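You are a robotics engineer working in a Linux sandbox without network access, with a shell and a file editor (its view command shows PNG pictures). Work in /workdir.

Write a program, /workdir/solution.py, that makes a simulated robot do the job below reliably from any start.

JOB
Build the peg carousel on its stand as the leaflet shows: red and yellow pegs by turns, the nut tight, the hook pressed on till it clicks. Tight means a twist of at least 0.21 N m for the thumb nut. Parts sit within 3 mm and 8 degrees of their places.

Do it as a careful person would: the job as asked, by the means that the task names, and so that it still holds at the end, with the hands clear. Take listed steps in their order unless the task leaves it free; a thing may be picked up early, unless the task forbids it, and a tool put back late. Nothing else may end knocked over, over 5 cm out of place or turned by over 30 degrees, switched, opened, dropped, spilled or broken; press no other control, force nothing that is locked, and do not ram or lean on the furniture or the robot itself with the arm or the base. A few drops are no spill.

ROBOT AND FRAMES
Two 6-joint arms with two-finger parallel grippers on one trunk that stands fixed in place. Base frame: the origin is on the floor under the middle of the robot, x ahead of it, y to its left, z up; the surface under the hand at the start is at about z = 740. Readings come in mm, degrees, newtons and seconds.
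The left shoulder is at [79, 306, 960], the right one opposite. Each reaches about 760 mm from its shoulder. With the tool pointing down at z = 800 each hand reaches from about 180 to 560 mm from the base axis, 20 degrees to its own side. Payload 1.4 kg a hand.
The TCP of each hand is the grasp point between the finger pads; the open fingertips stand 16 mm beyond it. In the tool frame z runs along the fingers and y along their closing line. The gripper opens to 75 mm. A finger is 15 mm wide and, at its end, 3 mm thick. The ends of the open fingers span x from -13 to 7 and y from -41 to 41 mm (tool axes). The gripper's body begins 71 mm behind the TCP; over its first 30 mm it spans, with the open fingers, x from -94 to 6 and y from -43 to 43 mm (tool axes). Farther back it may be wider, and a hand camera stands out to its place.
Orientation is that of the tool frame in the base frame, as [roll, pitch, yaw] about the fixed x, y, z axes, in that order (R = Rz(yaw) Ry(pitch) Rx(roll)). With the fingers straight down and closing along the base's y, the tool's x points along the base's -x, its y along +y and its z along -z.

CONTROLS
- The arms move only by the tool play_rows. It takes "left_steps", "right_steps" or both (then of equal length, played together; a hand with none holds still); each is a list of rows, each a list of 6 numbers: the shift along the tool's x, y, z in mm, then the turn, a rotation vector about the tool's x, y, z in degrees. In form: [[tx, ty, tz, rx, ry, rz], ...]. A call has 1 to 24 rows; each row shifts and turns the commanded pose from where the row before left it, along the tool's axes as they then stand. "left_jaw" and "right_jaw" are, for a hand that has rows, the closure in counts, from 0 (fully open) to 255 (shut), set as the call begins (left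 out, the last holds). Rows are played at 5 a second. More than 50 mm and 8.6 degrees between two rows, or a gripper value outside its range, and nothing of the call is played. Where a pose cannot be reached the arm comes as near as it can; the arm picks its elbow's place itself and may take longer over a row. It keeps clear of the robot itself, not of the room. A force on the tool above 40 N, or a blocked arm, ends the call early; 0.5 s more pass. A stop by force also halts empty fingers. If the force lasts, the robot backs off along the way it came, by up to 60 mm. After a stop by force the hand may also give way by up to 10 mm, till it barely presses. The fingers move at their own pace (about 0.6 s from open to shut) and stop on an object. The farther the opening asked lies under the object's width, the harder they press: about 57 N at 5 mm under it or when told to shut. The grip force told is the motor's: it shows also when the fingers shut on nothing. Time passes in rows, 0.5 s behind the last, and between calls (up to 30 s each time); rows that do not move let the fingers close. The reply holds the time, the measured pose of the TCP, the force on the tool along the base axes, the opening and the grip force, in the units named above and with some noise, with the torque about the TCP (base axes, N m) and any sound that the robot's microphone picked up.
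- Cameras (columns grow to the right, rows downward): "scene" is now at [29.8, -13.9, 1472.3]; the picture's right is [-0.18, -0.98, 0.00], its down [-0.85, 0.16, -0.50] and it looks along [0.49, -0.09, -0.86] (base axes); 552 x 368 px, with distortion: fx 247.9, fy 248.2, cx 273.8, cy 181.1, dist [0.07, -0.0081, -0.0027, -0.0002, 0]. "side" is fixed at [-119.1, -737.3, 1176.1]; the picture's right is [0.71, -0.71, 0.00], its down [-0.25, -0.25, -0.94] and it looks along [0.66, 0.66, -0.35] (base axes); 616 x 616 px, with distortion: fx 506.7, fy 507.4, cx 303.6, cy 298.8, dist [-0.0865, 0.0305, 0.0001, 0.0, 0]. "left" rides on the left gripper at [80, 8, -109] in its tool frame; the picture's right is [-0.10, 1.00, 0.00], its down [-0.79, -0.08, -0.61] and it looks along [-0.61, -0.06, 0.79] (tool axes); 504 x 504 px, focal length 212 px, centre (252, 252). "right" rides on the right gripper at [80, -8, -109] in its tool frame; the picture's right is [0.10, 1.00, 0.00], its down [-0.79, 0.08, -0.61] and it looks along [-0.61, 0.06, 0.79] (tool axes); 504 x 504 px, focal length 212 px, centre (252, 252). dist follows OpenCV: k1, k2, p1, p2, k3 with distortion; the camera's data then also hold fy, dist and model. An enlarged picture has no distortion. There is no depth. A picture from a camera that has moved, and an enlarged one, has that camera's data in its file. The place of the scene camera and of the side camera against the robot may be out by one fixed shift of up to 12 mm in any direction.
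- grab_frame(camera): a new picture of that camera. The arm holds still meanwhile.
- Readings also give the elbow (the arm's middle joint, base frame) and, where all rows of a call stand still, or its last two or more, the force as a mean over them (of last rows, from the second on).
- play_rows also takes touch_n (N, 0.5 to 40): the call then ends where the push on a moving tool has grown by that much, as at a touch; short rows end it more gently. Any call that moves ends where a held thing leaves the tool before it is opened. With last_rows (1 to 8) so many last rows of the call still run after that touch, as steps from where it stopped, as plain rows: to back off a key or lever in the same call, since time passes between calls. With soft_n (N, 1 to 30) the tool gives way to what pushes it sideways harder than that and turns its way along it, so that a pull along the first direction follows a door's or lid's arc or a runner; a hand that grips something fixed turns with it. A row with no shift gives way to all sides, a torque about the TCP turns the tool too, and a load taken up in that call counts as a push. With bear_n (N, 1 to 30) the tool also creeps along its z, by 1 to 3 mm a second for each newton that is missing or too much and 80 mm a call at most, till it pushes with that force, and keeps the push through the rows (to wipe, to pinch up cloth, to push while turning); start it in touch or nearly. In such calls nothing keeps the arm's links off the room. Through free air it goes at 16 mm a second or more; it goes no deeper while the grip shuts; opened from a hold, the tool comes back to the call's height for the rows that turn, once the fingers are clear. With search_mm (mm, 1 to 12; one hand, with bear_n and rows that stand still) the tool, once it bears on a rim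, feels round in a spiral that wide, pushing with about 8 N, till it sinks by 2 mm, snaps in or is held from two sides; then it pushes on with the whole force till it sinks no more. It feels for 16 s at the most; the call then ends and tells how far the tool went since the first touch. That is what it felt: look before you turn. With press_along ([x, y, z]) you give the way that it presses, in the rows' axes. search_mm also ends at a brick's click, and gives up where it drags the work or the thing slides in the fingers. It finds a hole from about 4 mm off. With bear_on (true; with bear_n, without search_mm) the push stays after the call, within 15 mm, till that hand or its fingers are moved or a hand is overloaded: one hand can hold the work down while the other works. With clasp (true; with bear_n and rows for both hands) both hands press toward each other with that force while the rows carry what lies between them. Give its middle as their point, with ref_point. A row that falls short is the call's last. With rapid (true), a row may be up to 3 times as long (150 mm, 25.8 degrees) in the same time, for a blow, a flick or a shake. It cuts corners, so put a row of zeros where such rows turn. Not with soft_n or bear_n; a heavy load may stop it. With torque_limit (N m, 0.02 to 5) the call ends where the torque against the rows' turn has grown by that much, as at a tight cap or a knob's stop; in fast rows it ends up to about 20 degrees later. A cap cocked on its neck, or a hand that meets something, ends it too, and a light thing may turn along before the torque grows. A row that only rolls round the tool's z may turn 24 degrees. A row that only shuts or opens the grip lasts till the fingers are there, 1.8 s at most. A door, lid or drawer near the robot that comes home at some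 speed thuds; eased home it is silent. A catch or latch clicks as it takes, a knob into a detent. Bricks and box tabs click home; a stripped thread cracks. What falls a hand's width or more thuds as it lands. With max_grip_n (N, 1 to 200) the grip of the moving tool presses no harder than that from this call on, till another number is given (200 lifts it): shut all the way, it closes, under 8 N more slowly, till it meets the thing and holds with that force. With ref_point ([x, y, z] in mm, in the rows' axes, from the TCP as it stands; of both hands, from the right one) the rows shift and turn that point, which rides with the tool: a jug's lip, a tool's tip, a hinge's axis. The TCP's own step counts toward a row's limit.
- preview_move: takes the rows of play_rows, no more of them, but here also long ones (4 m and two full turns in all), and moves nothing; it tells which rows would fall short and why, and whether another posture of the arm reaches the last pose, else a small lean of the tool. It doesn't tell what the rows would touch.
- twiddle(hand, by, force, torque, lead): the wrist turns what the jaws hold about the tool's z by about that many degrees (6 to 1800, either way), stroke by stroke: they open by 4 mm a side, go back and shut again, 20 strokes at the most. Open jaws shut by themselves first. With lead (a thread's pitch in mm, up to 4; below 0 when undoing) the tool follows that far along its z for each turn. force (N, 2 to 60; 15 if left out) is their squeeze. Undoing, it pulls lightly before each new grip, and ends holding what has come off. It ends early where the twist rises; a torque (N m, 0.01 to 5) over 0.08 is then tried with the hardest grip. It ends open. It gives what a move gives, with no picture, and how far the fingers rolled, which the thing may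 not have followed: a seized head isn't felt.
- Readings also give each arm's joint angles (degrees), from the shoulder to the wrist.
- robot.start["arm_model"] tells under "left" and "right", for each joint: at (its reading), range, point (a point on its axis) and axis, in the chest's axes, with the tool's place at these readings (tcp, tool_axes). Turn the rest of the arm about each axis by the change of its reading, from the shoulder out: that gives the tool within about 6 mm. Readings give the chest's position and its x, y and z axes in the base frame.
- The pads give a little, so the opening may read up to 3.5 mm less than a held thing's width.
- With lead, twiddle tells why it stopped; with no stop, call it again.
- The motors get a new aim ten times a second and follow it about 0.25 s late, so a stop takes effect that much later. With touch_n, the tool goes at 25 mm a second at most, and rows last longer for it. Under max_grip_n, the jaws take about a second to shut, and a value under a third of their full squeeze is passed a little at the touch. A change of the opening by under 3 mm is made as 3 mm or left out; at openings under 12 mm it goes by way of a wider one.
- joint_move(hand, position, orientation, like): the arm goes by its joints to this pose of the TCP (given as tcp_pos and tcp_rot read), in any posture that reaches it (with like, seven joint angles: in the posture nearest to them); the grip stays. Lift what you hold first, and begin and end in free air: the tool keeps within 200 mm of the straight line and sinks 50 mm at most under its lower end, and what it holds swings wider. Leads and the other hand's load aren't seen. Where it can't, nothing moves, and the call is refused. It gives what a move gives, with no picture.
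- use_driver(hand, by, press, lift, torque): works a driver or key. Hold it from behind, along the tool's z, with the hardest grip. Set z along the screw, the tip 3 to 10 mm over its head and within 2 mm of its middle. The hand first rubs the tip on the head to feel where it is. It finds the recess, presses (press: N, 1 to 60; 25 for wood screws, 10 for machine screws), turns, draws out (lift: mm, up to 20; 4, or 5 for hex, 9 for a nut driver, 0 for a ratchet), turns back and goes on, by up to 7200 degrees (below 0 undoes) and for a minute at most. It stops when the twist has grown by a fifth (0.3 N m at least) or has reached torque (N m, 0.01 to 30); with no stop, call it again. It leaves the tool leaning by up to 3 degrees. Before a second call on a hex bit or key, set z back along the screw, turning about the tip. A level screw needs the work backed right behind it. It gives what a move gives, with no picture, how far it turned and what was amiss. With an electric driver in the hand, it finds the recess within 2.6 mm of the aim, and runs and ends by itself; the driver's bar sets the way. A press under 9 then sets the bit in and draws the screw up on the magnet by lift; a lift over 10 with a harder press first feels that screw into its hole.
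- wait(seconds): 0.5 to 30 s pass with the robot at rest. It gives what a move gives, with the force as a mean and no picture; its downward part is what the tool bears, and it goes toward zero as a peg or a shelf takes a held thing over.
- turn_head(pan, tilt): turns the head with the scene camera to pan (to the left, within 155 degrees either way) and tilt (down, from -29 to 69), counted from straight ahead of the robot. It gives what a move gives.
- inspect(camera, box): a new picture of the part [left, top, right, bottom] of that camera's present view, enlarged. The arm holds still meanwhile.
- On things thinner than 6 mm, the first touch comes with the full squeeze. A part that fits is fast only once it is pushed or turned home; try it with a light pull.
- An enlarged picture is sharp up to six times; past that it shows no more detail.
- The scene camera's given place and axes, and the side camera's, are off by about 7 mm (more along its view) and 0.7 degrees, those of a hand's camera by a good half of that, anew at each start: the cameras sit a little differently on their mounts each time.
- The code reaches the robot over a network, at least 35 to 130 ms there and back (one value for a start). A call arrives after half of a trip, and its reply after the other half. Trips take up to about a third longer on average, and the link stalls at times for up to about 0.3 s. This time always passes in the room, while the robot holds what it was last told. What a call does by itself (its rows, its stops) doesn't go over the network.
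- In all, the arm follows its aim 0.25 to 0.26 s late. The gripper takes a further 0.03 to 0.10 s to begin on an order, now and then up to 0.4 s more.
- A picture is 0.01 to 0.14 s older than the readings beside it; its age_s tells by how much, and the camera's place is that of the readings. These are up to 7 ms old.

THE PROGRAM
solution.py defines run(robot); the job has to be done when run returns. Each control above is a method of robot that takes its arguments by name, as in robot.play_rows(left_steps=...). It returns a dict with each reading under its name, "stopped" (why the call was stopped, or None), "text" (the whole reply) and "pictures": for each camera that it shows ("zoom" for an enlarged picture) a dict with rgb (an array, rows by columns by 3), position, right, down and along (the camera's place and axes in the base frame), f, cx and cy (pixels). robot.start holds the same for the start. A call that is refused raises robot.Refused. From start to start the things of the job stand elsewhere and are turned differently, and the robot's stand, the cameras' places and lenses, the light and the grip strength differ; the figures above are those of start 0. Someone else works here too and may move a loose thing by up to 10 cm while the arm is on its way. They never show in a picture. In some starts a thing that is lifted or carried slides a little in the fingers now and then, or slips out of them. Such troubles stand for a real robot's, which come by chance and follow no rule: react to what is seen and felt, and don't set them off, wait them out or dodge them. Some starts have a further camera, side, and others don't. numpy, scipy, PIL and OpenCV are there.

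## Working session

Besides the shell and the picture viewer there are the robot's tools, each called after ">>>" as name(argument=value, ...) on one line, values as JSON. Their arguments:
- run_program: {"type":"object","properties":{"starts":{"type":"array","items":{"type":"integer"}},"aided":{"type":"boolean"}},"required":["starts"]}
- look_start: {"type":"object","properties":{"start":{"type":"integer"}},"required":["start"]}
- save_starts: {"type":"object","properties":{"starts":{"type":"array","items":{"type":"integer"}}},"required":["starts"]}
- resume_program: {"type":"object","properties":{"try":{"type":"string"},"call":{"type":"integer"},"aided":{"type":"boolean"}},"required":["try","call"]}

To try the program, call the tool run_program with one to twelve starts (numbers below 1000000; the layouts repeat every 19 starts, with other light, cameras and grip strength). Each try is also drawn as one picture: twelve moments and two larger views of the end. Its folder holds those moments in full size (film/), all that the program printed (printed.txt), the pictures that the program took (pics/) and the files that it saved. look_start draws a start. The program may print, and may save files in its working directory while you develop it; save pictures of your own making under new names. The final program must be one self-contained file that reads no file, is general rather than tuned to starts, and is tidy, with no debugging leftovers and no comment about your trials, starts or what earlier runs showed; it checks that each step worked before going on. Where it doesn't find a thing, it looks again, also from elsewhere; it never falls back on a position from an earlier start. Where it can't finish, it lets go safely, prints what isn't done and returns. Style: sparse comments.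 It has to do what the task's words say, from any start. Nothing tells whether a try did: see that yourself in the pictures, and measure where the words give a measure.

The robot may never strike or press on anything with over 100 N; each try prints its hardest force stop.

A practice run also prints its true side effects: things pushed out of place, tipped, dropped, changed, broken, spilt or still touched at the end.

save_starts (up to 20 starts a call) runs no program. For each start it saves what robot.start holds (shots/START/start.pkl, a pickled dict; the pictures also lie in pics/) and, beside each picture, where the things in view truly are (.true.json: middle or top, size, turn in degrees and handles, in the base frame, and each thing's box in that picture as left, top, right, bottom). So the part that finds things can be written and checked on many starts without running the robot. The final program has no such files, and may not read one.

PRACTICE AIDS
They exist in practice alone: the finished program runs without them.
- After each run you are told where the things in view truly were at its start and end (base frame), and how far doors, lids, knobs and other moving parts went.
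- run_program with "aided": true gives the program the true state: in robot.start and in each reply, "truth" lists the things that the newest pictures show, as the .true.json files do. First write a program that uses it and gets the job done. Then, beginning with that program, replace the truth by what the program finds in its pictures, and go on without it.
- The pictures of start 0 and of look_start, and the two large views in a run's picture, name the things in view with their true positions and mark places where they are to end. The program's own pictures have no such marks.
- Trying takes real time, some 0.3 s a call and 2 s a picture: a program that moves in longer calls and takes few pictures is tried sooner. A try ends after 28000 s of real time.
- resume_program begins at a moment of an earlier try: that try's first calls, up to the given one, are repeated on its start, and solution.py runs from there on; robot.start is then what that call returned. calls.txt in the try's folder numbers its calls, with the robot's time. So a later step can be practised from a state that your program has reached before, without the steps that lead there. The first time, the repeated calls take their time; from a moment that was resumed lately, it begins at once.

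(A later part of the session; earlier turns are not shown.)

View /workdir/pics/m.png

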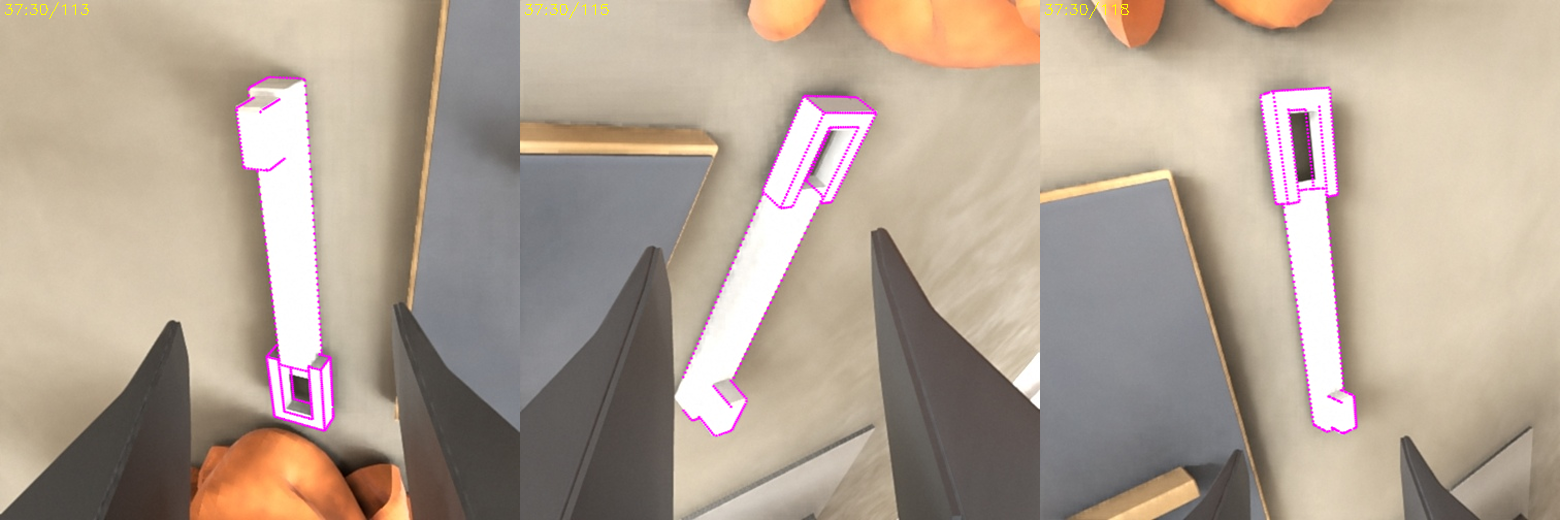

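```bash
cd /workdir; wc -l src/*.py; cat src/h_route.py
```

```text
   178 src/a_math.py
   125 src/b_solid.py
    89 src/c_model.py
   289 src/d_vision.py
   203 src/e_arm.py
   296 src/f_find.py
   144 src/g_room.py
   129 src/h_plan.py
   396 src/h_route.py
   489 src/i_see.py
   291 src/j_skill.py
   223 src/k_fasten.py
   176 src/l_job.py
    11 src/m_run.py
  3039 total


# ---------------------------------------------------------------- plans

HOP, PASS, DETOUR, HAND_GAP, RACK_DROP = 1.3, 1.4, 6.0, 5.0, 8.0
OPENINGS = (20.0, 9.0)
COMPASS = rot(EZ, np.arange(0, 360, 22.5)) @ EX
EXITS = np.r_[[EZ], unit(COMPASS + 1.7 * EZ), unit(COMPASS + 0.7 * EZ), unit(COMPASS + 0.15 * EZ)]
STABLE = {'arm': [0], 'red': [1, 2], 'yellow': [1, 2], 'cover': [0], 'nut': [0], 'hook': [1, 2]}
SLOTS = np.array([pose(rot(EZ, yaw), [x, y, RACK_TOP]) for x in RACK_X for y in range(-330, -205, 15) for yaw in (90.0, 270.0)])


def hanging(T):
    return (T[..., 2, 3] > RACK_TOP - 3) & (T[..., 2, 3] < RACK_TOP + RACK_DROP + 1) & (T[..., 2, 2] > 0.9)


def steady(kind, T):
    """Whether a part stays as it is when it is let go on the mat."""
    return (T[..., 2, :3] @ np.array([rest[2, :3] for rest, _ in RESTS[kind]]).T).max(-1) > 0.99


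class Leg:
    """What a hand does next with a part: fit it, stop with it on the mat, pass it on, or just take it and see."""

    def __init__(self, cost=NEVER, h=0, g=0, action='take', target=None, detail=None):
        self.cost, self.hand, self.g, self.action, self.target, self.detail = cost, HANDS[h], g, action, target, detail

    def __lt__(self, other):
        return self.cost < other.cost


class Planner:
    """Judges tool poses by the arms' reach, by the room round them and by what has failed there."""

    def __init__(self, arms, world):
        self.arms, self.world, self.rng, self.failed = arms, world, np.random.default_rng(0), {hand: [] for hand in HANDS}

    def reach(self, hand, T, rise=0.0):
        """The cost of a hand's posture at tool poses, also when backed off and lifted."""
        cost = sum((1.2 * (unlike(T, X) < 1) for X in self.failed[hand]), np.zeros(len(T)))
        for X, weight in ((T, 1.0), (backed(T, LOOK_BACK), 0.2), (shifted(T, rise * EZ), 0.5)):
            k = np.flatnonzero(np.isfinite(cost))
            q, margin = self.arms[hand].joints(X[k])
            strain = 1.2 * np.exp(-np.maximum(margin, 0) / 8) + 0.5 * np.exp((26 - np.maximum(q[:, 2], 26)) / 20)
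            cost[k] += np.where(margin > 2, weight * strain, NEVER)
            if X is T:
                cost += 0.1 * (q[:, 5] / 90) ** 2 + 0.6 * (1 + T[:, 2, 2])
                fine = np.isfinite(cost)
                cost[fine] += np.where(self.world.wrist_room(hand, q[fine]) > 10, 0, NEVER)
        return cost

    def access(self, T, width, cloud):
        """The cost of the tight spots on the way to tool poses, and the opening to come with."""
        cost, opening = np.full(len(T), NEVER), width + OPENINGS[0]
        shut = np.minimum(gripper_room(T, width, cloud), 8.0)
        for extra, price in zip(OPENINGS, (0, 0.35)):
            room = np.minimum(floor_room(T, width + extra) * 2 + 1, shut)
            for back in (0, 8, 20, 36, LOOK_BACK):
                todo = np.flatnonzero((room > 1.2) & (cost > price + 0.1))
                if len(todo):
                    room[todo] = np.minimum(room[todo], gripper_room(backed(T[todo], back), width[todo] + extra, cloud))
            new = np.where((room > 1.2) & (cost > price + 0.1), price + 1.5 * ((8 - room) / 7) ** 2, NEVER)
            cost, opening = np.minimum(cost, new), np.where(new < cost, width + extra, opening)
        fine = np.flatnonzero(np.isfinite(cost))
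        if len(fine):
            cost[fine] += 0.7 * (least(SIGHT_FIELD, T[fine], cloud[::2], SIGHT.points) < 0)
        return cost, opening

    def exits(self, part, cloud):
        """The shifts that take a lying part clear without catching on anything, the steepest first."""
        steps, found = np.arange(0, 76, 5.0), []
        for way in EXITS:
            room = part_room(part.kind, shifted(np.array([part.T] * len(steps)), steps[:, None] * way), cloud)
            clear = (room > 8) & (steps >= 30)
            end = clear.argmax() if clear.any() else len(steps) - 1
            if room[:end + 1].min() > min(room[0], 1.0) - 1.7 and room[end] > 3:
                found.append(way * steps[end])
                if way[2] == 1 or len(found) == 4:
                    break
        return found

    def lifts(self, part, T, width, cloud):
        """For each tool pose, the shift that takes the part clear, or zeros."""
        lifts = np.zeros((len(T), 3))
        for way in self.exits(part, cloud):
            k = np.flatnonzero(~lifts.any(1))
            for share in (0.3, 0.6, 1.0):
                k = k[gripper_room(shifted(T[k], share * way), width[k], cloud) > 0.5]
            lifts[k] = way
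        return lifts

    def takes(self, part, cloud):
        """For each hand and grasp, the cost of taking a part up."""
        grasps = GRASPS[part.kind]
        cost = Stops(self, grasps, part.T[None], 30, cloud).checked(0) + grasps.cost
        g = np.flatnonzero(np.isfinite(cost).any(0))
        cost[:, g[~self.lifts(part, part.T @ grasps.T[g], grasps.width[g], cloud).any(1)]] = NEVER
        return cost

    def spots(self, part, rests, cloud, count=100):
        """Free places on the mat or in the rack where a part may be put down, and a cost for each."""
        rng, n = self.rng, 1500
        T = pose(rot(EZ, rng.uniform(0, 360, n)), np.c_[rng.uniform(-170, 110, n), rng.uniform(-370, 370, n), np.zeros(n)])
        T = T @ np.array(rests)[np.arange(n) % len(rests)]
        T = np.concatenate([part.spots[~hanging(part.spots)], T])
        P = apply(T, block(*zip(part.shape.low, part.shape.high)))
        T = T[(floor_height(P - 8 * EX) == 0).all(1) & (floor_height(P) == 0).all(1) & (np.linalg.norm(P[..., :2], axis=2).min(1) > 105)]
        T = T[part_room(part.kind, T, cloud) > 12][:count]
        others = [p for p in self.world.loose() if p is not part]
        if part.kind in PEGS:
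            slots = SLOTS[part_room(part.kind, SLOTS, cloud_of([(HUB, STILL)] + [p.body for p in others])) > 10]
            T = np.r_[slots, shifted(slots[:len(slots) * (part.T is None)], RACK_DROP * EZ), T]
        apart = np.linalg.norm(apply(T, part.shape.centre)[:, None] - np.array([p.centre for p in others] + [ORIGIN]), axis=2)
        crowd = np.exp(-(apart / 70) ** 2).sum(1)
        return T, np.where(hanging(T), 0.3 * crowd + (T[:, 2, 3] - RACK_TOP) / 10, 1.5 * crowd + 2.0 * ~steady(part.kind, T))

    def meeting(self, left, right, cloud):
        """The cost and the pose of a part in the air at which both hands have it by these grasps."""
        wrists = unit(apply(left, -TOOL_OFFSET) - apply(right, -TOOL_OFFSET))
        ways = [unit([x, 1, z]) for x in (-0.5, 0, 0.5) for z in (-0.45, 0, 0.45)]
        R = np.concatenate([rot(way, np.arange(0.0, 360, 15)) @ swing(wrists, way) for way in ways])
        middle = apply(inv(self.world.kit), ORIGIN)[1]
        spots = np.array([[x, middle + y, z] for x in (-135, -70) for y in (-70, 0, 70) for z in (120, 170, 235)])
        X = pose(R, spots[:, None] - R @ (left[:3, 3] + right[:3, 3]) / 2).reshape(-1, 4, 4)
        cost = 0.3 * self.reach('left', X @ left) + 0.3 * self.reach('right', X @ right) + np.repeat(spots[:, 2] - 120, len(R)) / 250
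        best = np.argsort(cost)[:150]
        best = best[np.isfinite(cost[best])]
        best = best[arms_apart('left', *(self.arms[hand].joints(X[best] @ T)[0] for hand, T in zip(HANDS, (left, right)))) > 8]
        for T in (left, backed(left, LOOK_BACK), right, backed(right, LOOK_BACK)):
            best = best[np.minimum(gripper_room(X[best] @ T, 50, cloud), floor_room(X[best] @ T, 50)) > 16]
        return (cost[best[0]], X[best[0]]) if len(best) else (NEVER, None)


class Stops:
    """The cost of each hand and grasp at some poses of a part. Obstacles are looked at only when asked for."""

    def __init__(self, planner, grasps, poses, rise, cloud, wanted=True):
        self.planner, self.grasps, self.poses, self.cloud = planner, grasps, poses, cloud
        self.cost = np.full((len(poses), 2, len(grasps)), NEVER, np.float32)
        self.known = np.zeros((len(poses), len(grasps)), bool)
        n, g = np.nonzero((poses[:, 2, :3] @ grasps.T[:, :3, 2].T < -0.15) & wanted)
        T = poses[n] @ grasps.T[g]
        for h, hand in enumerate(HANDS):
            self.cost[n, h, g] = planner.reach(hand, T, np.broadcast_to(rise, (len(poses), 1))[n])
        n, g = np.nonzero(np.isfinite(self.cost).any(1))
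        low = floor_room(poses[n] @ grasps.T[g], grasps.width[g] + OPENINGS[1]) < 0.1
        self.cost[n[low], :, g[low]] = NEVER

    def check(self, n, g):
        n, g = np.unique(np.c_[n, g][~self.known[n, g]], axis=0).T
        if len(n):
            self.cost[n, :, g] += self.planner.access(self.poses[n] @ self.grasps.T[g], self.grasps.width[g], self.cloud)[0][:, None]
            self.known[n, g] = True

    def checked(self, n):
        g = np.flatnonzero(np.isfinite(self.cost[n]).any(0))
        self.check(np.full(len(g), n), g)
        return self.cost[n]

    def best(self, start):
        """The least total cost, with its pose, hand and grasp."""
        for _ in range(30):
            total = (self.cost + start).ravel()
            order = np.flatnonzero(np.isfinite(total))
            if not len(order):
                break
            order = order[np.argsort(total[order])]
            n, h, g = np.unravel_index(order, self.cost.shape)
            done = self.known[n, g]
            k = done.argmax()
            if done[k] and total[order[k]] < total[order[0]] + 0.15:
                return total[order[k]], n[k], h[k], g[k]
            self.check(n[~done][:80], g[~done][:80])
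        total = np.where(self.known[:, None], self.cost + start, NEVER)
        return (total.min(), *np.unravel_index(total.argmin(), total.shape))


class Route:
    """The ways of taking a part, lying or held, to one of some goal poses."""

    def __init__(self, planner, part, goals, holder=None):
        self.planner, self.part, self.goals, self.grasps = planner, part, goals, GRASPS[part.kind]
        self.cloud = planner.world.cloud(part)
        if holder:
            self.grasps = self.grasps.with_grip(backed(holder.grip, 1.0), holder.width + 1.5, min(holder.grade, INTERIM))
            start = np.full((2, len(self.grasps)), NEVER)
            start[HANDS.index(holder.hand), -1] = 0
        else:
            start = planner.takes(part, self.cloud)
        rough = np.where(self.grasps.grade == ROUGH, start, NEVER)
        self.unsure = Leg(rough.min() + HOP + 2.2, *np.unravel_index(rough.argmin(), rough.shape))
        self.start = np.where(self.grasps.grade == ROUGH, NEVER, start)
        self.end, self.backs, self.hop = None, {}, HOP + 0.25 * max(part.moves - bool(holder), 0)

    def first_leg(self, aside=False):
        """The first leg of the cheapest way. A part that goes aside is only put down where it can be had later."""
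        if not np.isfinite(self.start).any():
            return self.unsure
        part = self.part
        if aside:
            self.cloud = np.r_[self.cloud, CAROUSELS[part.kind]]
        drops = np.tile(DROPS[part.kind], len(self.goals))[:, None]
        goals = shifted(np.repeat(self.goals, len(DROPS[part.kind]), 0), drops * EZ)
        self.end = Stops(self.planner, self.grasps, goals, HOVER[part.kind] - drops, self.planner.world.cloud(part), self.grasps.grade == SURE)
        self.end.cost += drops[..., None] / 25
        if aside:
            return min(self.by_stop(NEVER, 0.0), self.unsure)
        cost, n, h, g = self.end.best(self.start)
        best = Leg(cost, h, g, 'fit', n // len(DROPS[part.kind]), drops[n, 0])
        if best.cost > self.start.min() + self.hop + 0.6:
            best = min(best, self.by_stop(best.cost, 0.8))
        if best.cost > self.start.min() + PASS + 0.9 and part.kind not in ('nut', 'cover'):
            best = min(best, self.by_passing(best.cost))
        return min(best, self.unsure)

    def by_stop(self, limit, rack_cost):
        grasps, start, part = self.grasps, self.start, self.part
        rests = [RESTS[part.kind][n][0] for n in STABLE[part.kind]]
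        if part.kind == 'arm':
            rests.append(max((T for T, _ in RESTS['arm']), key=lambda T: T[2, :3] @ part.lay[2, :3]))
        if part.T is None and not steady(part.kind, part.lay):
            rests.append(resting(part.kind, part.lay[:3, :3]))
        spots, crowding = self.planner.spots(part, rests, self.cloud)
        crowding += rack_cost * hanging(spots)
        detour = DETOUR * (1 + hanging(spots) * (rack_cost > 0))
        onward = self.end.cost.min(0) + grasps.cost
        sparse = (np.arange(len(grasps)) % 3 == 0) & (grasps.cost < 1.2) & (grasps.grade != ROUGH)
        wanted = np.isfinite(start).any(0) & (start.min(0) < start.min() + 2) | np.isfinite(onward).any(0) & sparse
        middle = Stops(self.planner, grasps, spots, np.where(hanging(spots), HOVER['red'], 30)[:, None], self.cloud, wanted)
        bound = (middle.cost + start).min((1, 2)) + self.hop + crowding
        bound += np.minimum((middle.cost + onward).min((1, 2)), detour + middle.cost.min((1, 2)))
        best, order = Leg(limit), np.argsort(bound)
        level = hanging(spots[order]) * (1 + (spots[order, 2, 3] > RACK_TOP + 3))
        for s in np.r_[order[level == 1][:4], order[level == 2][:4], order[level == 0][:10]]:
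            if bound[s] < best.cost - 0.1:
                there = middle.checked(s)
                h, g = np.unravel_index((start + there).argmin(), there.shape)
                cost = start[h, g] + there[h, g] + self.hop + crowding[s] + min(self.end.best(there + grasps.cost)[0], detour[s] + there.min())
                best = min(best, Leg(cost, h, g, 'stop', spots[s]))
        if best.action != 'stop':
            return Leg()
        part.spots = np.r_[[best.target], part.spots[:3]]
        return best

    def beside(self, g, wanted):
        """The cost of each wanted grasp while the other hand has the part by grasp g."""
        grasps, T = self.grasps, self.grasps.T[g]
        cost = np.full(len(grasps), NEVER)
        k = np.flatnonzero(wanted & (grasps.cost < 1.2) & (grasps.grade != ROUGH) & (grasps.T[:, :3, 2] @ T[:3, 2] < 0.45))
        k = k[::len(k) // 400 + 1]
        cloud = np.r_[gripper_cloud(T, grasps.width[g] + 6), gripper_cloud(backed(T, 25), grasps.width[g] + 12)[::3]]
        room = np.full(len(k), HAND_GAP + 10)
        for back in (0, 20, 45):
            todo = room > HAND_GAP
            room[todo] = np.minimum(room[todo], gripper_room(backed(grasps.T[k[todo]], back), grasps.width[k[todo]] + 14, cloud))
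        cost[k] = np.where(room > HAND_GAP, grasps.cost[k] + ((HAND_GAP + 10 - room) / 10) ** 2, NEVER)
        return cost

    def handed_back(self, h):
        """For each grasp of the other hand, the cost of passing the part to hand h and fitting it."""
        if h not in self.backs:
            grasps, mine = self.grasps, np.arange(2)[:, None] == h
            ends = grasps.varied(np.where(mine, self.end.cost.min(0) + grasps.cost, NEVER), 4)
            self.backs[h] = PASS + np.min([self.beside(g, True) + self.end.best(
                np.where(mine & (unlike(grasps.T, grasps.T[g]) < 0.5), grasps.cost, NEVER))[0] for _, g in ends], 0)
        return self.backs[h]

    def laid_down(self):
        """For each grasp, about the cost of laying the part down, taking it anew and fitting it."""
        grasps, flat = self.grasps, False
        for n in STABLE[self.part.kind]:
            T = RESTS[self.part.kind][n][0] @ grasps.T
            flat |= (T[:, 2, 2] < -0.8) & (floor_room(T, grasps.width + OPENINGS[1]) > 1)
        return np.where(flat, self.end.best(np.where(flat, grasps.cost, NEVER))[0] + self.hop + 1.5 + DETOUR * self.part.passed, NEVER)

    def by_passing(self, limit):
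        """Hand the part over. The other hand then fits it, lays it down or hands it back."""
        grasps, best = self.grasps, Leg(limit)
        onward, laid = self.end.cost.min(0), self.laid_down()
        for h, g in grasps.varied(self.start, 7):
            base, there = self.start[h, g] + PASS, np.full(onward.shape, NEVER)
            for then, least_cost in (('fit', onward[1 - h].min()), ('lay', laid.min()), ('pass', PASS + onward[h].min())):
                if base + least_cost > best.cost - 0.4:
                    continue
                rest = np.where(np.isfinite(onward[1 - h]), 0, NEVER) if then == 'fit' else laid if then == 'lay' else self.handed_back(h)
                there[1 - h] = self.beside(g, np.isfinite(rest)) + rest
                for _ in range(4):
                    cost, taker = self.end.best(there)[::3] if then == 'fit' else (there.min(), there[1 - h].argmin())
                    if base + cost >= best.cost:
                        break
                    effort, X = self.planner.meeting(*grasps.T[[g, taker] if h == 0 else [taker, g]], self.cloud)
                    best = min(best, Leg(base + cost + effort, h, g, 'pass', X, taker))
                    if effort < 0.8:
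                        break
                    there[:, unlike(grasps.T, grasps.T[taker]) < 1] = NEVER
        return best if best.action == 'pass' else Leg()


# ---------------------------------------------------------------- sliding a part that can't be grasped

RUN_UP = 6.0
TIPS = both_fingers(rectangle((-5, 7), (0, 2.8), TIP), 0)
LEANS = np.array([rot(EZ, way) @ rot(EY, -tilt) @ DOWN @ rot(EZ, roll) for tilt in (0, 14, 28, 42, 52, 59)
                  for way in range(0, 360 if tilt else 1, 15) for roll in range(0, 360, 30 if tilt else 15)])


def strokes(part):
    """Yields a point for the fingertips, a way, and the part's pose after each 5 mm of that way.

    The cover is drawn along by its top, any other part is pushed from behind."""
    P = apply(part.T, SKINS[part.shape])
    middle, inertia = P.mean(0), P[:, :2].var(0).sum()
    for way in COMPASS:
        if part.kind == 'cover':
            for touch in apply(part.T, np.r_[circle(10.5, 15.3, 4), circle(32, 3.2, 6)]):
                yield touch, way, shifted(np.array([part.T] * 27), np.arange(27)[:, None] * 5 * way)
            continue
        for aside in np.array([0, -1, 1, -2, 2, -3, 3, -4.5, 4.5, -6, 6]) * np.sqrt(inertia) / 4:
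            across = (P - middle) @ np.cross(EZ, way) - aside
            near = P[np.abs(across) < 4]
            if len(near) and across.min() < -3 and across.max() > 3:
                touch, poses = middle + aside * np.cross(EZ, way) + ((near - middle) @ way).min() * way, [part.T]
                touch[2] = max(near[:, 2].min() + 1, floor_height(touch - RUN_UP * way) + 2.5, floor_height(touch) + 2.5)
                while len(poses) < 23 and gap(poses[-1], part.T)[1] < 80:
                    at, centre = apply(poses[-1] @ inv(part.T), np.array([touch, middle]))
                    lever = (at - centre) * [1, 1, 0]
                    turn = np.degrees(np.cross(lever, 5 * way)[2] / (inertia + lever @ lever))
                    poses.append(shifted(turned(poses[-1], rot(EZ, turn), at), 5 * way))
                yield touch, way, np.array(poses)


def stroke_room(T, run_up, shift, cloud):
    """The room that shut fingers have as they come, make a stroke and leave, for each pose at the first touch."""
    room = np.full(len(T), 8.0)
    for X in ([backed(shifted(T, end), back) for back in (0, 15, 35, LOOK_BACK) for end in (run_up, shift)]
              + [shifted(T, share * shift) for share in np.arange(0, 1, 7 / np.linalg.norm(shift))]):
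        k = np.flatnonzero(room > 2)
        if len(k):
            room[k] = np.minimum(room[k], np.minimum(gripper_room(X[k], 0, cloud), 4 * floor_room(X[k], 0)))
    return room


def finger_stroke(planner, part, touch, way, length, cloud):
    """The cheapest way for shut fingers to make a stroke: the cost, the hand and its pose at the first touch."""
    pushing = part.kind != 'cover'
    tips = TIPS @ np.swapaxes(LEANS, 1, 2)
    share = np.exp(tips @ (way * pushing - EZ) / 1.5)[..., None]
    T = pose(LEANS, touch - np.c_[((share * tips).sum(1) / share.sum(1))[:, :2], tips[..., 2].min(1)])
    run_up = -RUN_UP * way if pushing else 3 * EZ
    start, end = shifted(T, run_up), shifted(T, way * length)
    cost = np.array([planner.reach(hand, start, 20) + 0.5 * planner.reach(hand, end, 20) for hand in HANDS])
    k = np.flatnonzero(np.isfinite(cost).any(0))
    for back in (0, 15):
        k = k[gripper_room(backed(start[k], back), 0, cloud_of([part.body])) > 1.0]
    room = stroke_room(T[k], run_up, way * length, cloud)
    if not (room > 2).any():
        return NEVER, None, None
    cost = np.where(room > 2, cost[:, k] + (8 - room) / 6, NEVER)
    h, n = np.unravel_index(cost.argmin(), cost.shape)
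    return cost[h, n], HANDS[h], T[k[n]]


def plan_slide(planner, part):
    """How to slide a part to where it can be grasped: a hand, its pose at the first touch and a shift; or None."""
    cloud, own = planner.world.cloud(part), SKINS[part.shape][::3]
    snug = min(part_room(part.kind, part.T[None], cloud)[0], 2)
    options, ends, costs = [], [], []
    for touch, way, poses in strokes(part):
        P = apply(poses, own)
        height = (P[..., 2] - floor_height(P)).min(1)
        inside = (P[..., :2] > [MAT_X[0] - 5, WORK_Y[0] + 20]).all((1, 2)) & (P[..., :2] < [WORK_X[1], WORK_Y[1] - 20]).all((1, 2))
        rub = snug - part_room(part.kind, poses, cloud)
        for n in {min(n, len(poses) - 1) for n in (4, 7, 11, 18, 26)}:
            if inside[n] and height[:n + 1].min() > min(height[0], 0) - 2:
                options.append((touch, way, 5.0 * n))
                ends.append(poses[n])
                costs.append(n / 30 + gap(poses[n], part.T)[1] / 60 + 3.0 * (rub[:n + 1].max() > 1.5))
    grasps = GRASPS[part.kind]
    grasps = grasps[planner.rng.permutation(len(grasps))[:800]]
    stops = Stops(planner, grasps, np.array(ends), 30, np.r_[cloud, CAROUSELS[part.kind]])
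    worth = grasps.cost + 2.0 * (grasps.grade == ROUGH)
    shoulders = apply(inv(planner.world.kit), np.array(list(ARM_BASE.values())))
    far = np.linalg.norm(apply(np.array(ends), part.shape.centre)[:, None, :2] - shoulders[:, :2], axis=2).min(1)
    hopeless = DETOUR + np.abs(far - 450) / 50 - np.array([length for *_, length in options]) / 100
    bound = costs + np.minimum((stops.cost + worth).min((1, 2)), hopeless)
    best = (NEVER, None)
    for s in np.argsort(bound):
        if bound[s] > best[0] - 0.5:
            break
        cost = costs[s] + min((stops.checked(s) + worth).min(), hopeless[s])
        if cost < best[0] - 0.5:
            touch, way, length = options[s]
            effort, hand, T = finger_stroke(planner, part, touch, way, length, cloud)
            best = min(best, (cost + effort, (hand, T, way * length)), key=lambda b: b[0])
    note('slide', part.kind, '%.1f' % best[0], best[1] and (best[1][0], best[1][1][:3, 2], apply(inv(part.T) @ best[1][1], TIP * EZ), best[1][2]))  #DBG
    return best[1]
```

```bash
cd /workdir; cat src/j_skill.py
```

```text
# ---------------------------------------------------------------- taking parts up and putting them down

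GRIP_FORCE, DRAG_FORCE = 40, 4.0
ROLLS = [turned(STILL, rot(EX, a), SHAPES['arm'].solids[0].centre) for a in (180, 90, -90)]
UPTURN = ROLLS[0]
OUTLOOKS = np.array([rot(EZ, yaw) @ rot(EY, -tilt) @ DOWN @ rot(EZ, roll) for yaw in range(0, 360, 20)
                     for tilt in (0, 20, 40, 60) for roll in range(-150, 181 if tilt else -149, 30)])


def centred(grip, planned):
    """A grip as the closing fingers leave it: square to them and in their middle."""
    R = swing(grip[:3, 1], planned[:3, 1]) @ grip[:3, :3]
    return pose(R, grip[:3, 3] + planned[:3, 1] * (planned[:3, 1] @ (planned[:3, 3] - grip[:3, 3])))


def squared(grip):
    """The two grips that may come of closing on an arm's bar across its corners, with their grades."""
    middle, closing = SHAPES['arm'].solids[0].centre, grip[:3, 1]
    return [(turned(grip, swing(closing, axis * np.sign(axis @ closing)), middle), grade)
            for axis, grade in ((EY, SURE), (EZ, INTERIM))]


class Handler(Worker):
    """Takes parts up, passes them on, slides them and puts them down."""

    @contextlib.contextmanager
    def trying(self, arm, T):
        """Plans shun a tool pose at which a step ends in trouble."""
        try:
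            yield
        except Trouble:
            self.planner.failed[arm.hand].append(T)
            raise

    def in_sight(self, arm, part, T):
        """How well a hand's camera shows a part from a tool pose, from 0 to 1."""
        P, eye = apply(part.T, SKINS[part.shape][::8]), (T @ arm.mount)[:3, 3]
        bodies = self.world.bodies(part) + gripper_bodies(T, arm.width)
        hidden = np.any([shape.hides(apply(inv(X), P), apply(inv(X), eye), 0) for shape, X in bodies], 0)
        return (1 - hidden.mean()) * ramp(unit(eye - part.centre)[2], 0.0, 0.4)

    def vantage(self, arm, part):
        """The joints from which a hand sees a part much better than it does now, or None."""
        now = self.in_sight(arm, part, arm.tool())
        note('in sight', '%.2f' % now)  #DBG
        if now > 0.6:
            return None
        T = np.concatenate([pose(OUTLOOKS, part.centre - OUTLOOKS @ apply(arm.mount, far * GAZE)) for far in (215, 280)])
        q, margin = arm.joints(T)
        k = np.flatnonzero(margin > 6)
        k = k[np.argsort(np.abs(q[k] - arm.q).sum(1))[:200]]
        k = k[self.room(arm, q[k]) > 16][:60] if len(k) else k
        worth = [self.in_sight(arm, part, T[n]) - np.abs(q[n] - arm.q).sum() / 1000 - 0.1 * (n >= len(OUTLOOKS)) for n in k]
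        return q[k[np.argmax(worth)]] if max(worth, default=0) > now + 0.05 else None

    def examine(self, arm, part):
        """Look closely at a loose part, from elsewhere if it is hidden from where the hand is."""
        home, better = arm.q, self.vantage(arm, part)
        if better is not None:
            self.travel(arm, better)
        self.look(arm)
        self.fit_lying(part, self.zoom(arm, round_about(apply(part.T, part.shape.corners), 14)))
        if better is not None:
            self.travel(arm, home)
            self.look(arm)

    def fit_lying(self, part, view):
        """Find how a loose part lies from a close view."""
        others, colour = self.world.bodies(part), COLOURS[part.kind]
        alike = [(shape, T) for shape, T in others if (shape.colour == colour).any()]
        weight = evidence(view, colour, masked(view, alike + [(shape, view.T @ T) for shape, T in view.blind]))
        shaded = view.shaded(colour)
        fits = [judged(shaded, part.kind, weight, part.T, others, 1.0 - 0.05 * n, n == 0) for n in range(2)]
        fits += [judged(shaded, part.kind, weight, T, others, 0.9) for T in part.rivals]
        if max(fits, key=lambda fit: fit[0])[2] < 0.78:
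            sight = unit(part.centre - self.scene.T[:3, 3])
            fits += [judged(shaded, part.kind, weight, shifted(part.T, way * far), others, 0.85)
                     for way in (sight, *part.T[:3, :3].T) if way is sight or abs(way[2]) < 0.7 for far in (-18, -8, 8, 18)]
            fits += [judged(shaded, part.kind, weight, shifted(part.T, sight * far), others, 0.8, False) for far in (-10, 10)]
            fits += [judged(shaded, part.kind, weight, T, others, 0.8) for T in guesses(view, part.kind, weight, view.pixel(part.centre))[:6]]
            fits += [judged(shaded, part.kind, weight, part.T @ roll, others, 0.9) for roll in ROLLS if part.kind == 'arm']
        least_support = 0.4 if part.kind == 'nut' else 0.48
        _, mean, support, T = max(fits, key=lambda fit: fit[0] * (1 if fit[1] + fit[2] > 0.7 and fit[2] > least_support else 0.8))
        note('examine', part.kind, 'mean %.2f sup %.2f' % (mean, support), np.argmax([f[0] for f in fits]), offset_from(T, part.T, part.shape.centre), view=view, bodies=[(part.shape, T)])  #DBG
        if support + mean < 0.7 or support < least_support:
            raise Trouble(f'a {part.kind} is not where it was')
        part.T = part.lay = nearest_twin(part.kind, T, part.T)
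        part.rivals = []

    def between_fingers(self, arm, part):
        """Whether a part still lies as it did, now that the open fingers stand round it."""
        view, others = self.hand_view(arm, [132, 132, 372, 372]), self.world.bodies(part)
        shown, whole = (visible_edges(view, part.shape, part.T, hiding, 9999)[1].sum() for hiding in (others, ()))
        return shown < max(0.5 * whole, 12) or self.refit(part, [view], spread(1.5, 2))

    def approach(self, arm, T, opening):
        """Bring a hand to where it looks at a tool pose, with the other hand out of the way."""
        self.park(self.other(arm))
        if abs(arm.width - opening) > 5:
            arm.jaw(opening)
        self.travel(arm, arm.joints(backed(T, LOOK_BACK))[0])

    def close_on(self, arm, T, grasps, g, opening):
        """Shut the fingers on a part that is at pose T."""
        if grasps.grade[g] == ROUGH:
            arm.jaw(0, 6)
        arm.jaw(0, GRIP_FORCE)
        note('grip', 'width %.1f of %.1f' % (arm.width, grasps.width[g]), offset_from(arm.tool(), T @ grasps.T[g], ORIGIN))  #DBG
        if not -4.5 - 3 * (grasps.grade[g] == ROUGH) < arm.width - grasps.width[g] < 4 or arm.width < 3:
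            arm.jaw(opening)
            arm.line(backed(arm.tool(), LOOK_BACK))
            raise Trouble('the fingers missed a part')
        arm.grip, arm.grade = centred(inv(T) @ arm.tool(), grasps.T[g]), grasps.grade[g]

    def pick(self, part, leg):
        """Take a part up. Returns False if it lies otherwise than the plan had it."""
        arm, grasps, cloud = self.arms[leg.hand], GRASPS[part.kind], self.world.cloud(part)
        grasp, width = grasps.T[leg.g], grasps.width[[leg.g]]
        planned = part.T @ grasp
        with self.trying(arm, planned):
            self.approach(arm, planned, min(width[0] + 34, 75))
            self.examine(arm, part)
            T = part.T @ grasp
            T = shifted(T, EZ * np.clip(0.8 - floor_room(T[None], width + OPENINGS[0])[0], 0, 2.0))
            far, turn = gap(planned, T)
            (cost,), (opening,) = self.planner.access(T[None], width, cloud)
            lift, = self.planner.lifts(part, T[None], width, cloud)
            if far > 8 or turn > 12 or cost == NEVER or not lift.any() or arm.joints(T)[1] < 0:
                note('replan', '%.1f %.1f' % (far, turn), cost, lift)  #DBG
                self.planner.failed[arm.hand].append(planned)
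                return False
            arm.jaw(opening)
            arm.line(backed(T, 30), step=8)
            arm.line(T, step=5)
            off = arm.settle(T, near=(1.0, 1.0, 0.8), lean=1.2, tries=12)
            note('at', '%.1f' % off, offset_from(arm.tool(), T, ORIGIN), arm.force)  #DBG
            if off > 3.2 or not self.between_fingers(arm, part):
                arm.line(backed(arm.tool(), LOOK_BACK), step=8)
                raise Trouble(f'the fingers do not get round a {part.kind}')
            self.close_on(arm, part.T, grasps, leg.g, opening)
            # Too wide a grip on a hanging peg has the rack in it as well.
            for rise in (2, 4):
                if part.kind in PEGS and hanging(part.T) and arm.width > width[0] + 0.3:
                    arm.jaw(opening)
                    arm.settle(shifted(T, rise * EZ), near=(1.0, 1.0, 0.6), lean=1.2, tries=6)
                    self.close_on(arm, part.T, grasps, leg.g, opening)
            arm.held, part.T, part.lay = part, None, part.T
            part.moves += 1
            self.lift(arm, lift)
            self.see_held(arm)
            part.lay = shifted(arm.load(), -lift)
        return True

    def lift(self, arm, shift):
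        """Lift the gripped part. If it doesn't come, it is let go where it was."""
        start, part, width = arm.tool(), arm.held, arm.width
        for share, most in ((15 / np.linalg.norm(shift), 7), (1, 9)):
            goal = shifted(start, share * shift)
            with contextlib.suppress(Trouble):
                arm.line(goal, step=5)
            note('lift', offset_from(arm.tool(), goal, ORIGIN), arm.force)  #DBG
            if gap(arm.tool(), goal)[0] > most:
                with contextlib.suppress(Trouble):
                    arm.line(start if arm.width > width - 3 else arm.tool(), step=5)
                self.release(arm, part.lay)
                raise Trouble(f'a {part.kind} does not come up')

    def see_held(self, arm, views=None):
        """Find how the part sits in the fingers. Returns whether it was seen."""
        part, tool = arm.held, arm.tool()
        if arm.width < 3:
            raise Trouble(f'a {part.kind} slipped out')
        views = views or [self.zoom(arm, round_about(apply(arm.load(), part.shape.corners), 12))]
        doubt = doubt_of([2.5, 1.2, 2.5], [1.5, 5, 1.5], tool)
        grips = squared(arm.grip) if arm.grade == ROUGH and arm.width < 12.6 else [(arm.grip, arm.grade)]
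        if part.kind == 'hook' or grips[0][1] == ROUGH:
            spin = np.r_[ORIGIN, 8 * arm.load()[:3, 2 if part.kind == 'hook' else 0]]
            doubt += np.outer(spin, spin)

        def near(T, scale):
            return self.locate(views, part.shape, T, scale * doubt, lambda _: self.world.bodies())

        fits = [(*near(tool @ inv(grip), 1), grade) for grip, grade in grips]
        support, T, seen, grade = max(fits, key=lambda fit: fit[0])
        if support < 0.58:
            slid = near(T, 8)
            fits.append(slid)  #DBG
            if slid[0] > support + 0.08:
                support, T, seen = slid
        # From above, an arm that lies on its back looks much like one that doesn't.
        if part.kind == 'arm' and min((met for _, met, shown in seen if shown > 0.3), default=0) < 0.68:
            upturned = near(T @ UPTURN, 3)
            fits.append(upturned)  #DBG
            if upturned[0] > max(support + 0.08, 0.6):
                (support, T, seen), part.lay = upturned, part.lay @ UPTURN
        note('held', part.kind, ['%.2f' % f[0] for f in fits], to_vec(inv(tool) @ T @ arm.grip), *['%.2f %.1f' % f[1:] for f in seen], views=views, bodies=[(part.shape, T)])  #DBG
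        if support > 0.4:
            arm.grip, arm.grade = inv(T) @ tool, grade
        return support > 0.4

    def hand_over(self, giver, leg):
        """Pass the held part to the other hand, which is returned."""
        taker, part = self.other(giver), giver.held
        grasps, g = GRASPS[part.kind], leg.detail
        opening = grasps.width[g] + 14
        self.park(taker)
        with self.trying(taker, leg.target @ grasps.T[g]):
            self.travel(giver, giver.joints(leg.target @ giver.grip)[0])
            self.look(giver)
            self.see_held(giver)
            T = giver.load()
            taker.jaw(opening + 20)
            self.travel(taker, taker.joints(backed(T @ grasps.T[g], LOOK_BACK))[0])
            self.look(taker)
            for back, doubt in ((22, doubt_of(3.5, 3)), (0, doubt_of(2, 2))):
                near = self.zoom(taker, round_about(apply(T, part.shape.corners), 10))
                near.others = []
                support, X, _ = self.locate([near], part.shape, T, doubt, lambda X: gripper_bodies(X @ giver.grip, giver.width))
                note('offer', '%.2f' % support, offset_from(X, T, part.shape.centre), view=near, bodies=[(part.shape, X)] + gripper_bodies(X @ giver.grip, giver.width))  #DBG
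                if support < 0.35 or giver.width < 3:
                    taker.line(backed(taker.tool(), 30))
                    raise Trouble('a hand does not see what the other offers')
                T = X
                taker.jaw(opening)
                taker.line(backed(T @ grasps.T[g], back), step=5)
            taker.settle(T @ grasps.T[g], near=(1.2, 1.2, 1.2), lean=1.5, tries=8)
            self.close_on(taker, T, grasps, g, opening)
        giver.jaw(giver.width + 12)
        giver.held, taker.held, part.passed = None, part, True
        giver.line(backed(giver.tool(), LOOK_BACK), step=7)
        self.park(giver)
        self.see_held(taker)
        return taker

    def release(self, arm, T, place=None):
        part = arm.held
        arm.jaw(arm.width + 9)
        part.T, part.lay, part.place, part.passed, arm.held = T, T, place, False, None
        arm.line(backed(arm.tool(), LOOK_BACK - 10), step=7)

    def put_down(self, arm, target):
        """Lay the held part on the mat. Returns False if its grip won't do for that."""
        kind, planned = arm.held.kind, target @ arm.grip
        self.park(self.other(arm))
        with self.trying(arm, planned):
            self.travel(arm, arm.joints(shifted(planned, EZ * 30))[0])
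            self.look(arm)
            self.see_held(arm)
            T = shifted(target, EZ * 0.5) @ arm.grip
            T = shifted(T, EZ * max(-floor_room(T[None], arm.width + 9)[0], 0))
            if gap(planned, T)[1] > 12 or arm.joints(T)[1] < -2:
                note('poor grip', gap(planned, T), arm.joints(T)[1])  #DBG
                return False
            arm.line(T, step=4)
            self.release(arm, target)
        if not steady(kind, target):
            self.survey()
        return True

    def slide(self, part, hand, T, shift):
        """Slide a part with the tips of the shut fingers, which first touch it at pose T."""
        arm, touch, pushing = self.arms[hand], inv(part.T) @ T, part.kind != 'cover'
        run_up = -RUN_UP * unit(shift) if pushing else 3 * EZ
        self.planner.failed[hand].append(T)
        self.approach(arm, shifted(T, run_up), 40)
        self.examine(arm, part)
        moved = (apply(part.T @ touch, TIP * EZ) - apply(T, TIP * EZ)) * [1, 1, not pushing]
        # Between fixed things the fingers keep to their planned line.
        if stroke_room(shifted(T, moved)[None], run_up, shift, self.world.cloud(part))[0] < 2:
            aside = moved - (moved @ unit(shift)) * unit(shift)
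            if np.linalg.norm(aside) > 3:
                return
            moved -= aside
        if np.linalg.norm(moved) > 12 or gap(part.T @ touch, T)[1] > 25 and pushing:
            return
        T = shifted(T, moved)
        arm.jaw(0, 10)
        arm.line(backed(shifted(T, run_up), 12), step=7)
        arm.line(shifted(T, run_up), step=4)
        arm.settle(shifted(T, run_up), TIP * EZ, near=(1.2, 1.2, 0.8), lean=1.5, tries=4)
        along = np.r_[np.zeros(3), np.linspace(0, 1, int(np.linalg.norm(shift) / 4) + 2)]
        path = arm.joints(shifted(np.array([T] * len(along)), along[:, None] * shift))[0]
        arm.follow([q + arm.lead(q, TIP * EZ, -EZ * DRAG_FORCE * min(n / 3, not pushing)) for n, q in enumerate(path)],
                   free=False, touch_n=15)
        note('slid', offset_from(arm.tool(), shifted(T, shift), TIP * EZ), arm.force)  #DBG
        arm.line(shifted(arm.tool(), -3 * unit(shift) if pushing else 6 * EZ), step=3)
        arm.line(backed(arm.tool(), LOOK_BACK), step=7)
        part.T = part.lay = shifted(part.T, shift)
        self.survey()
```

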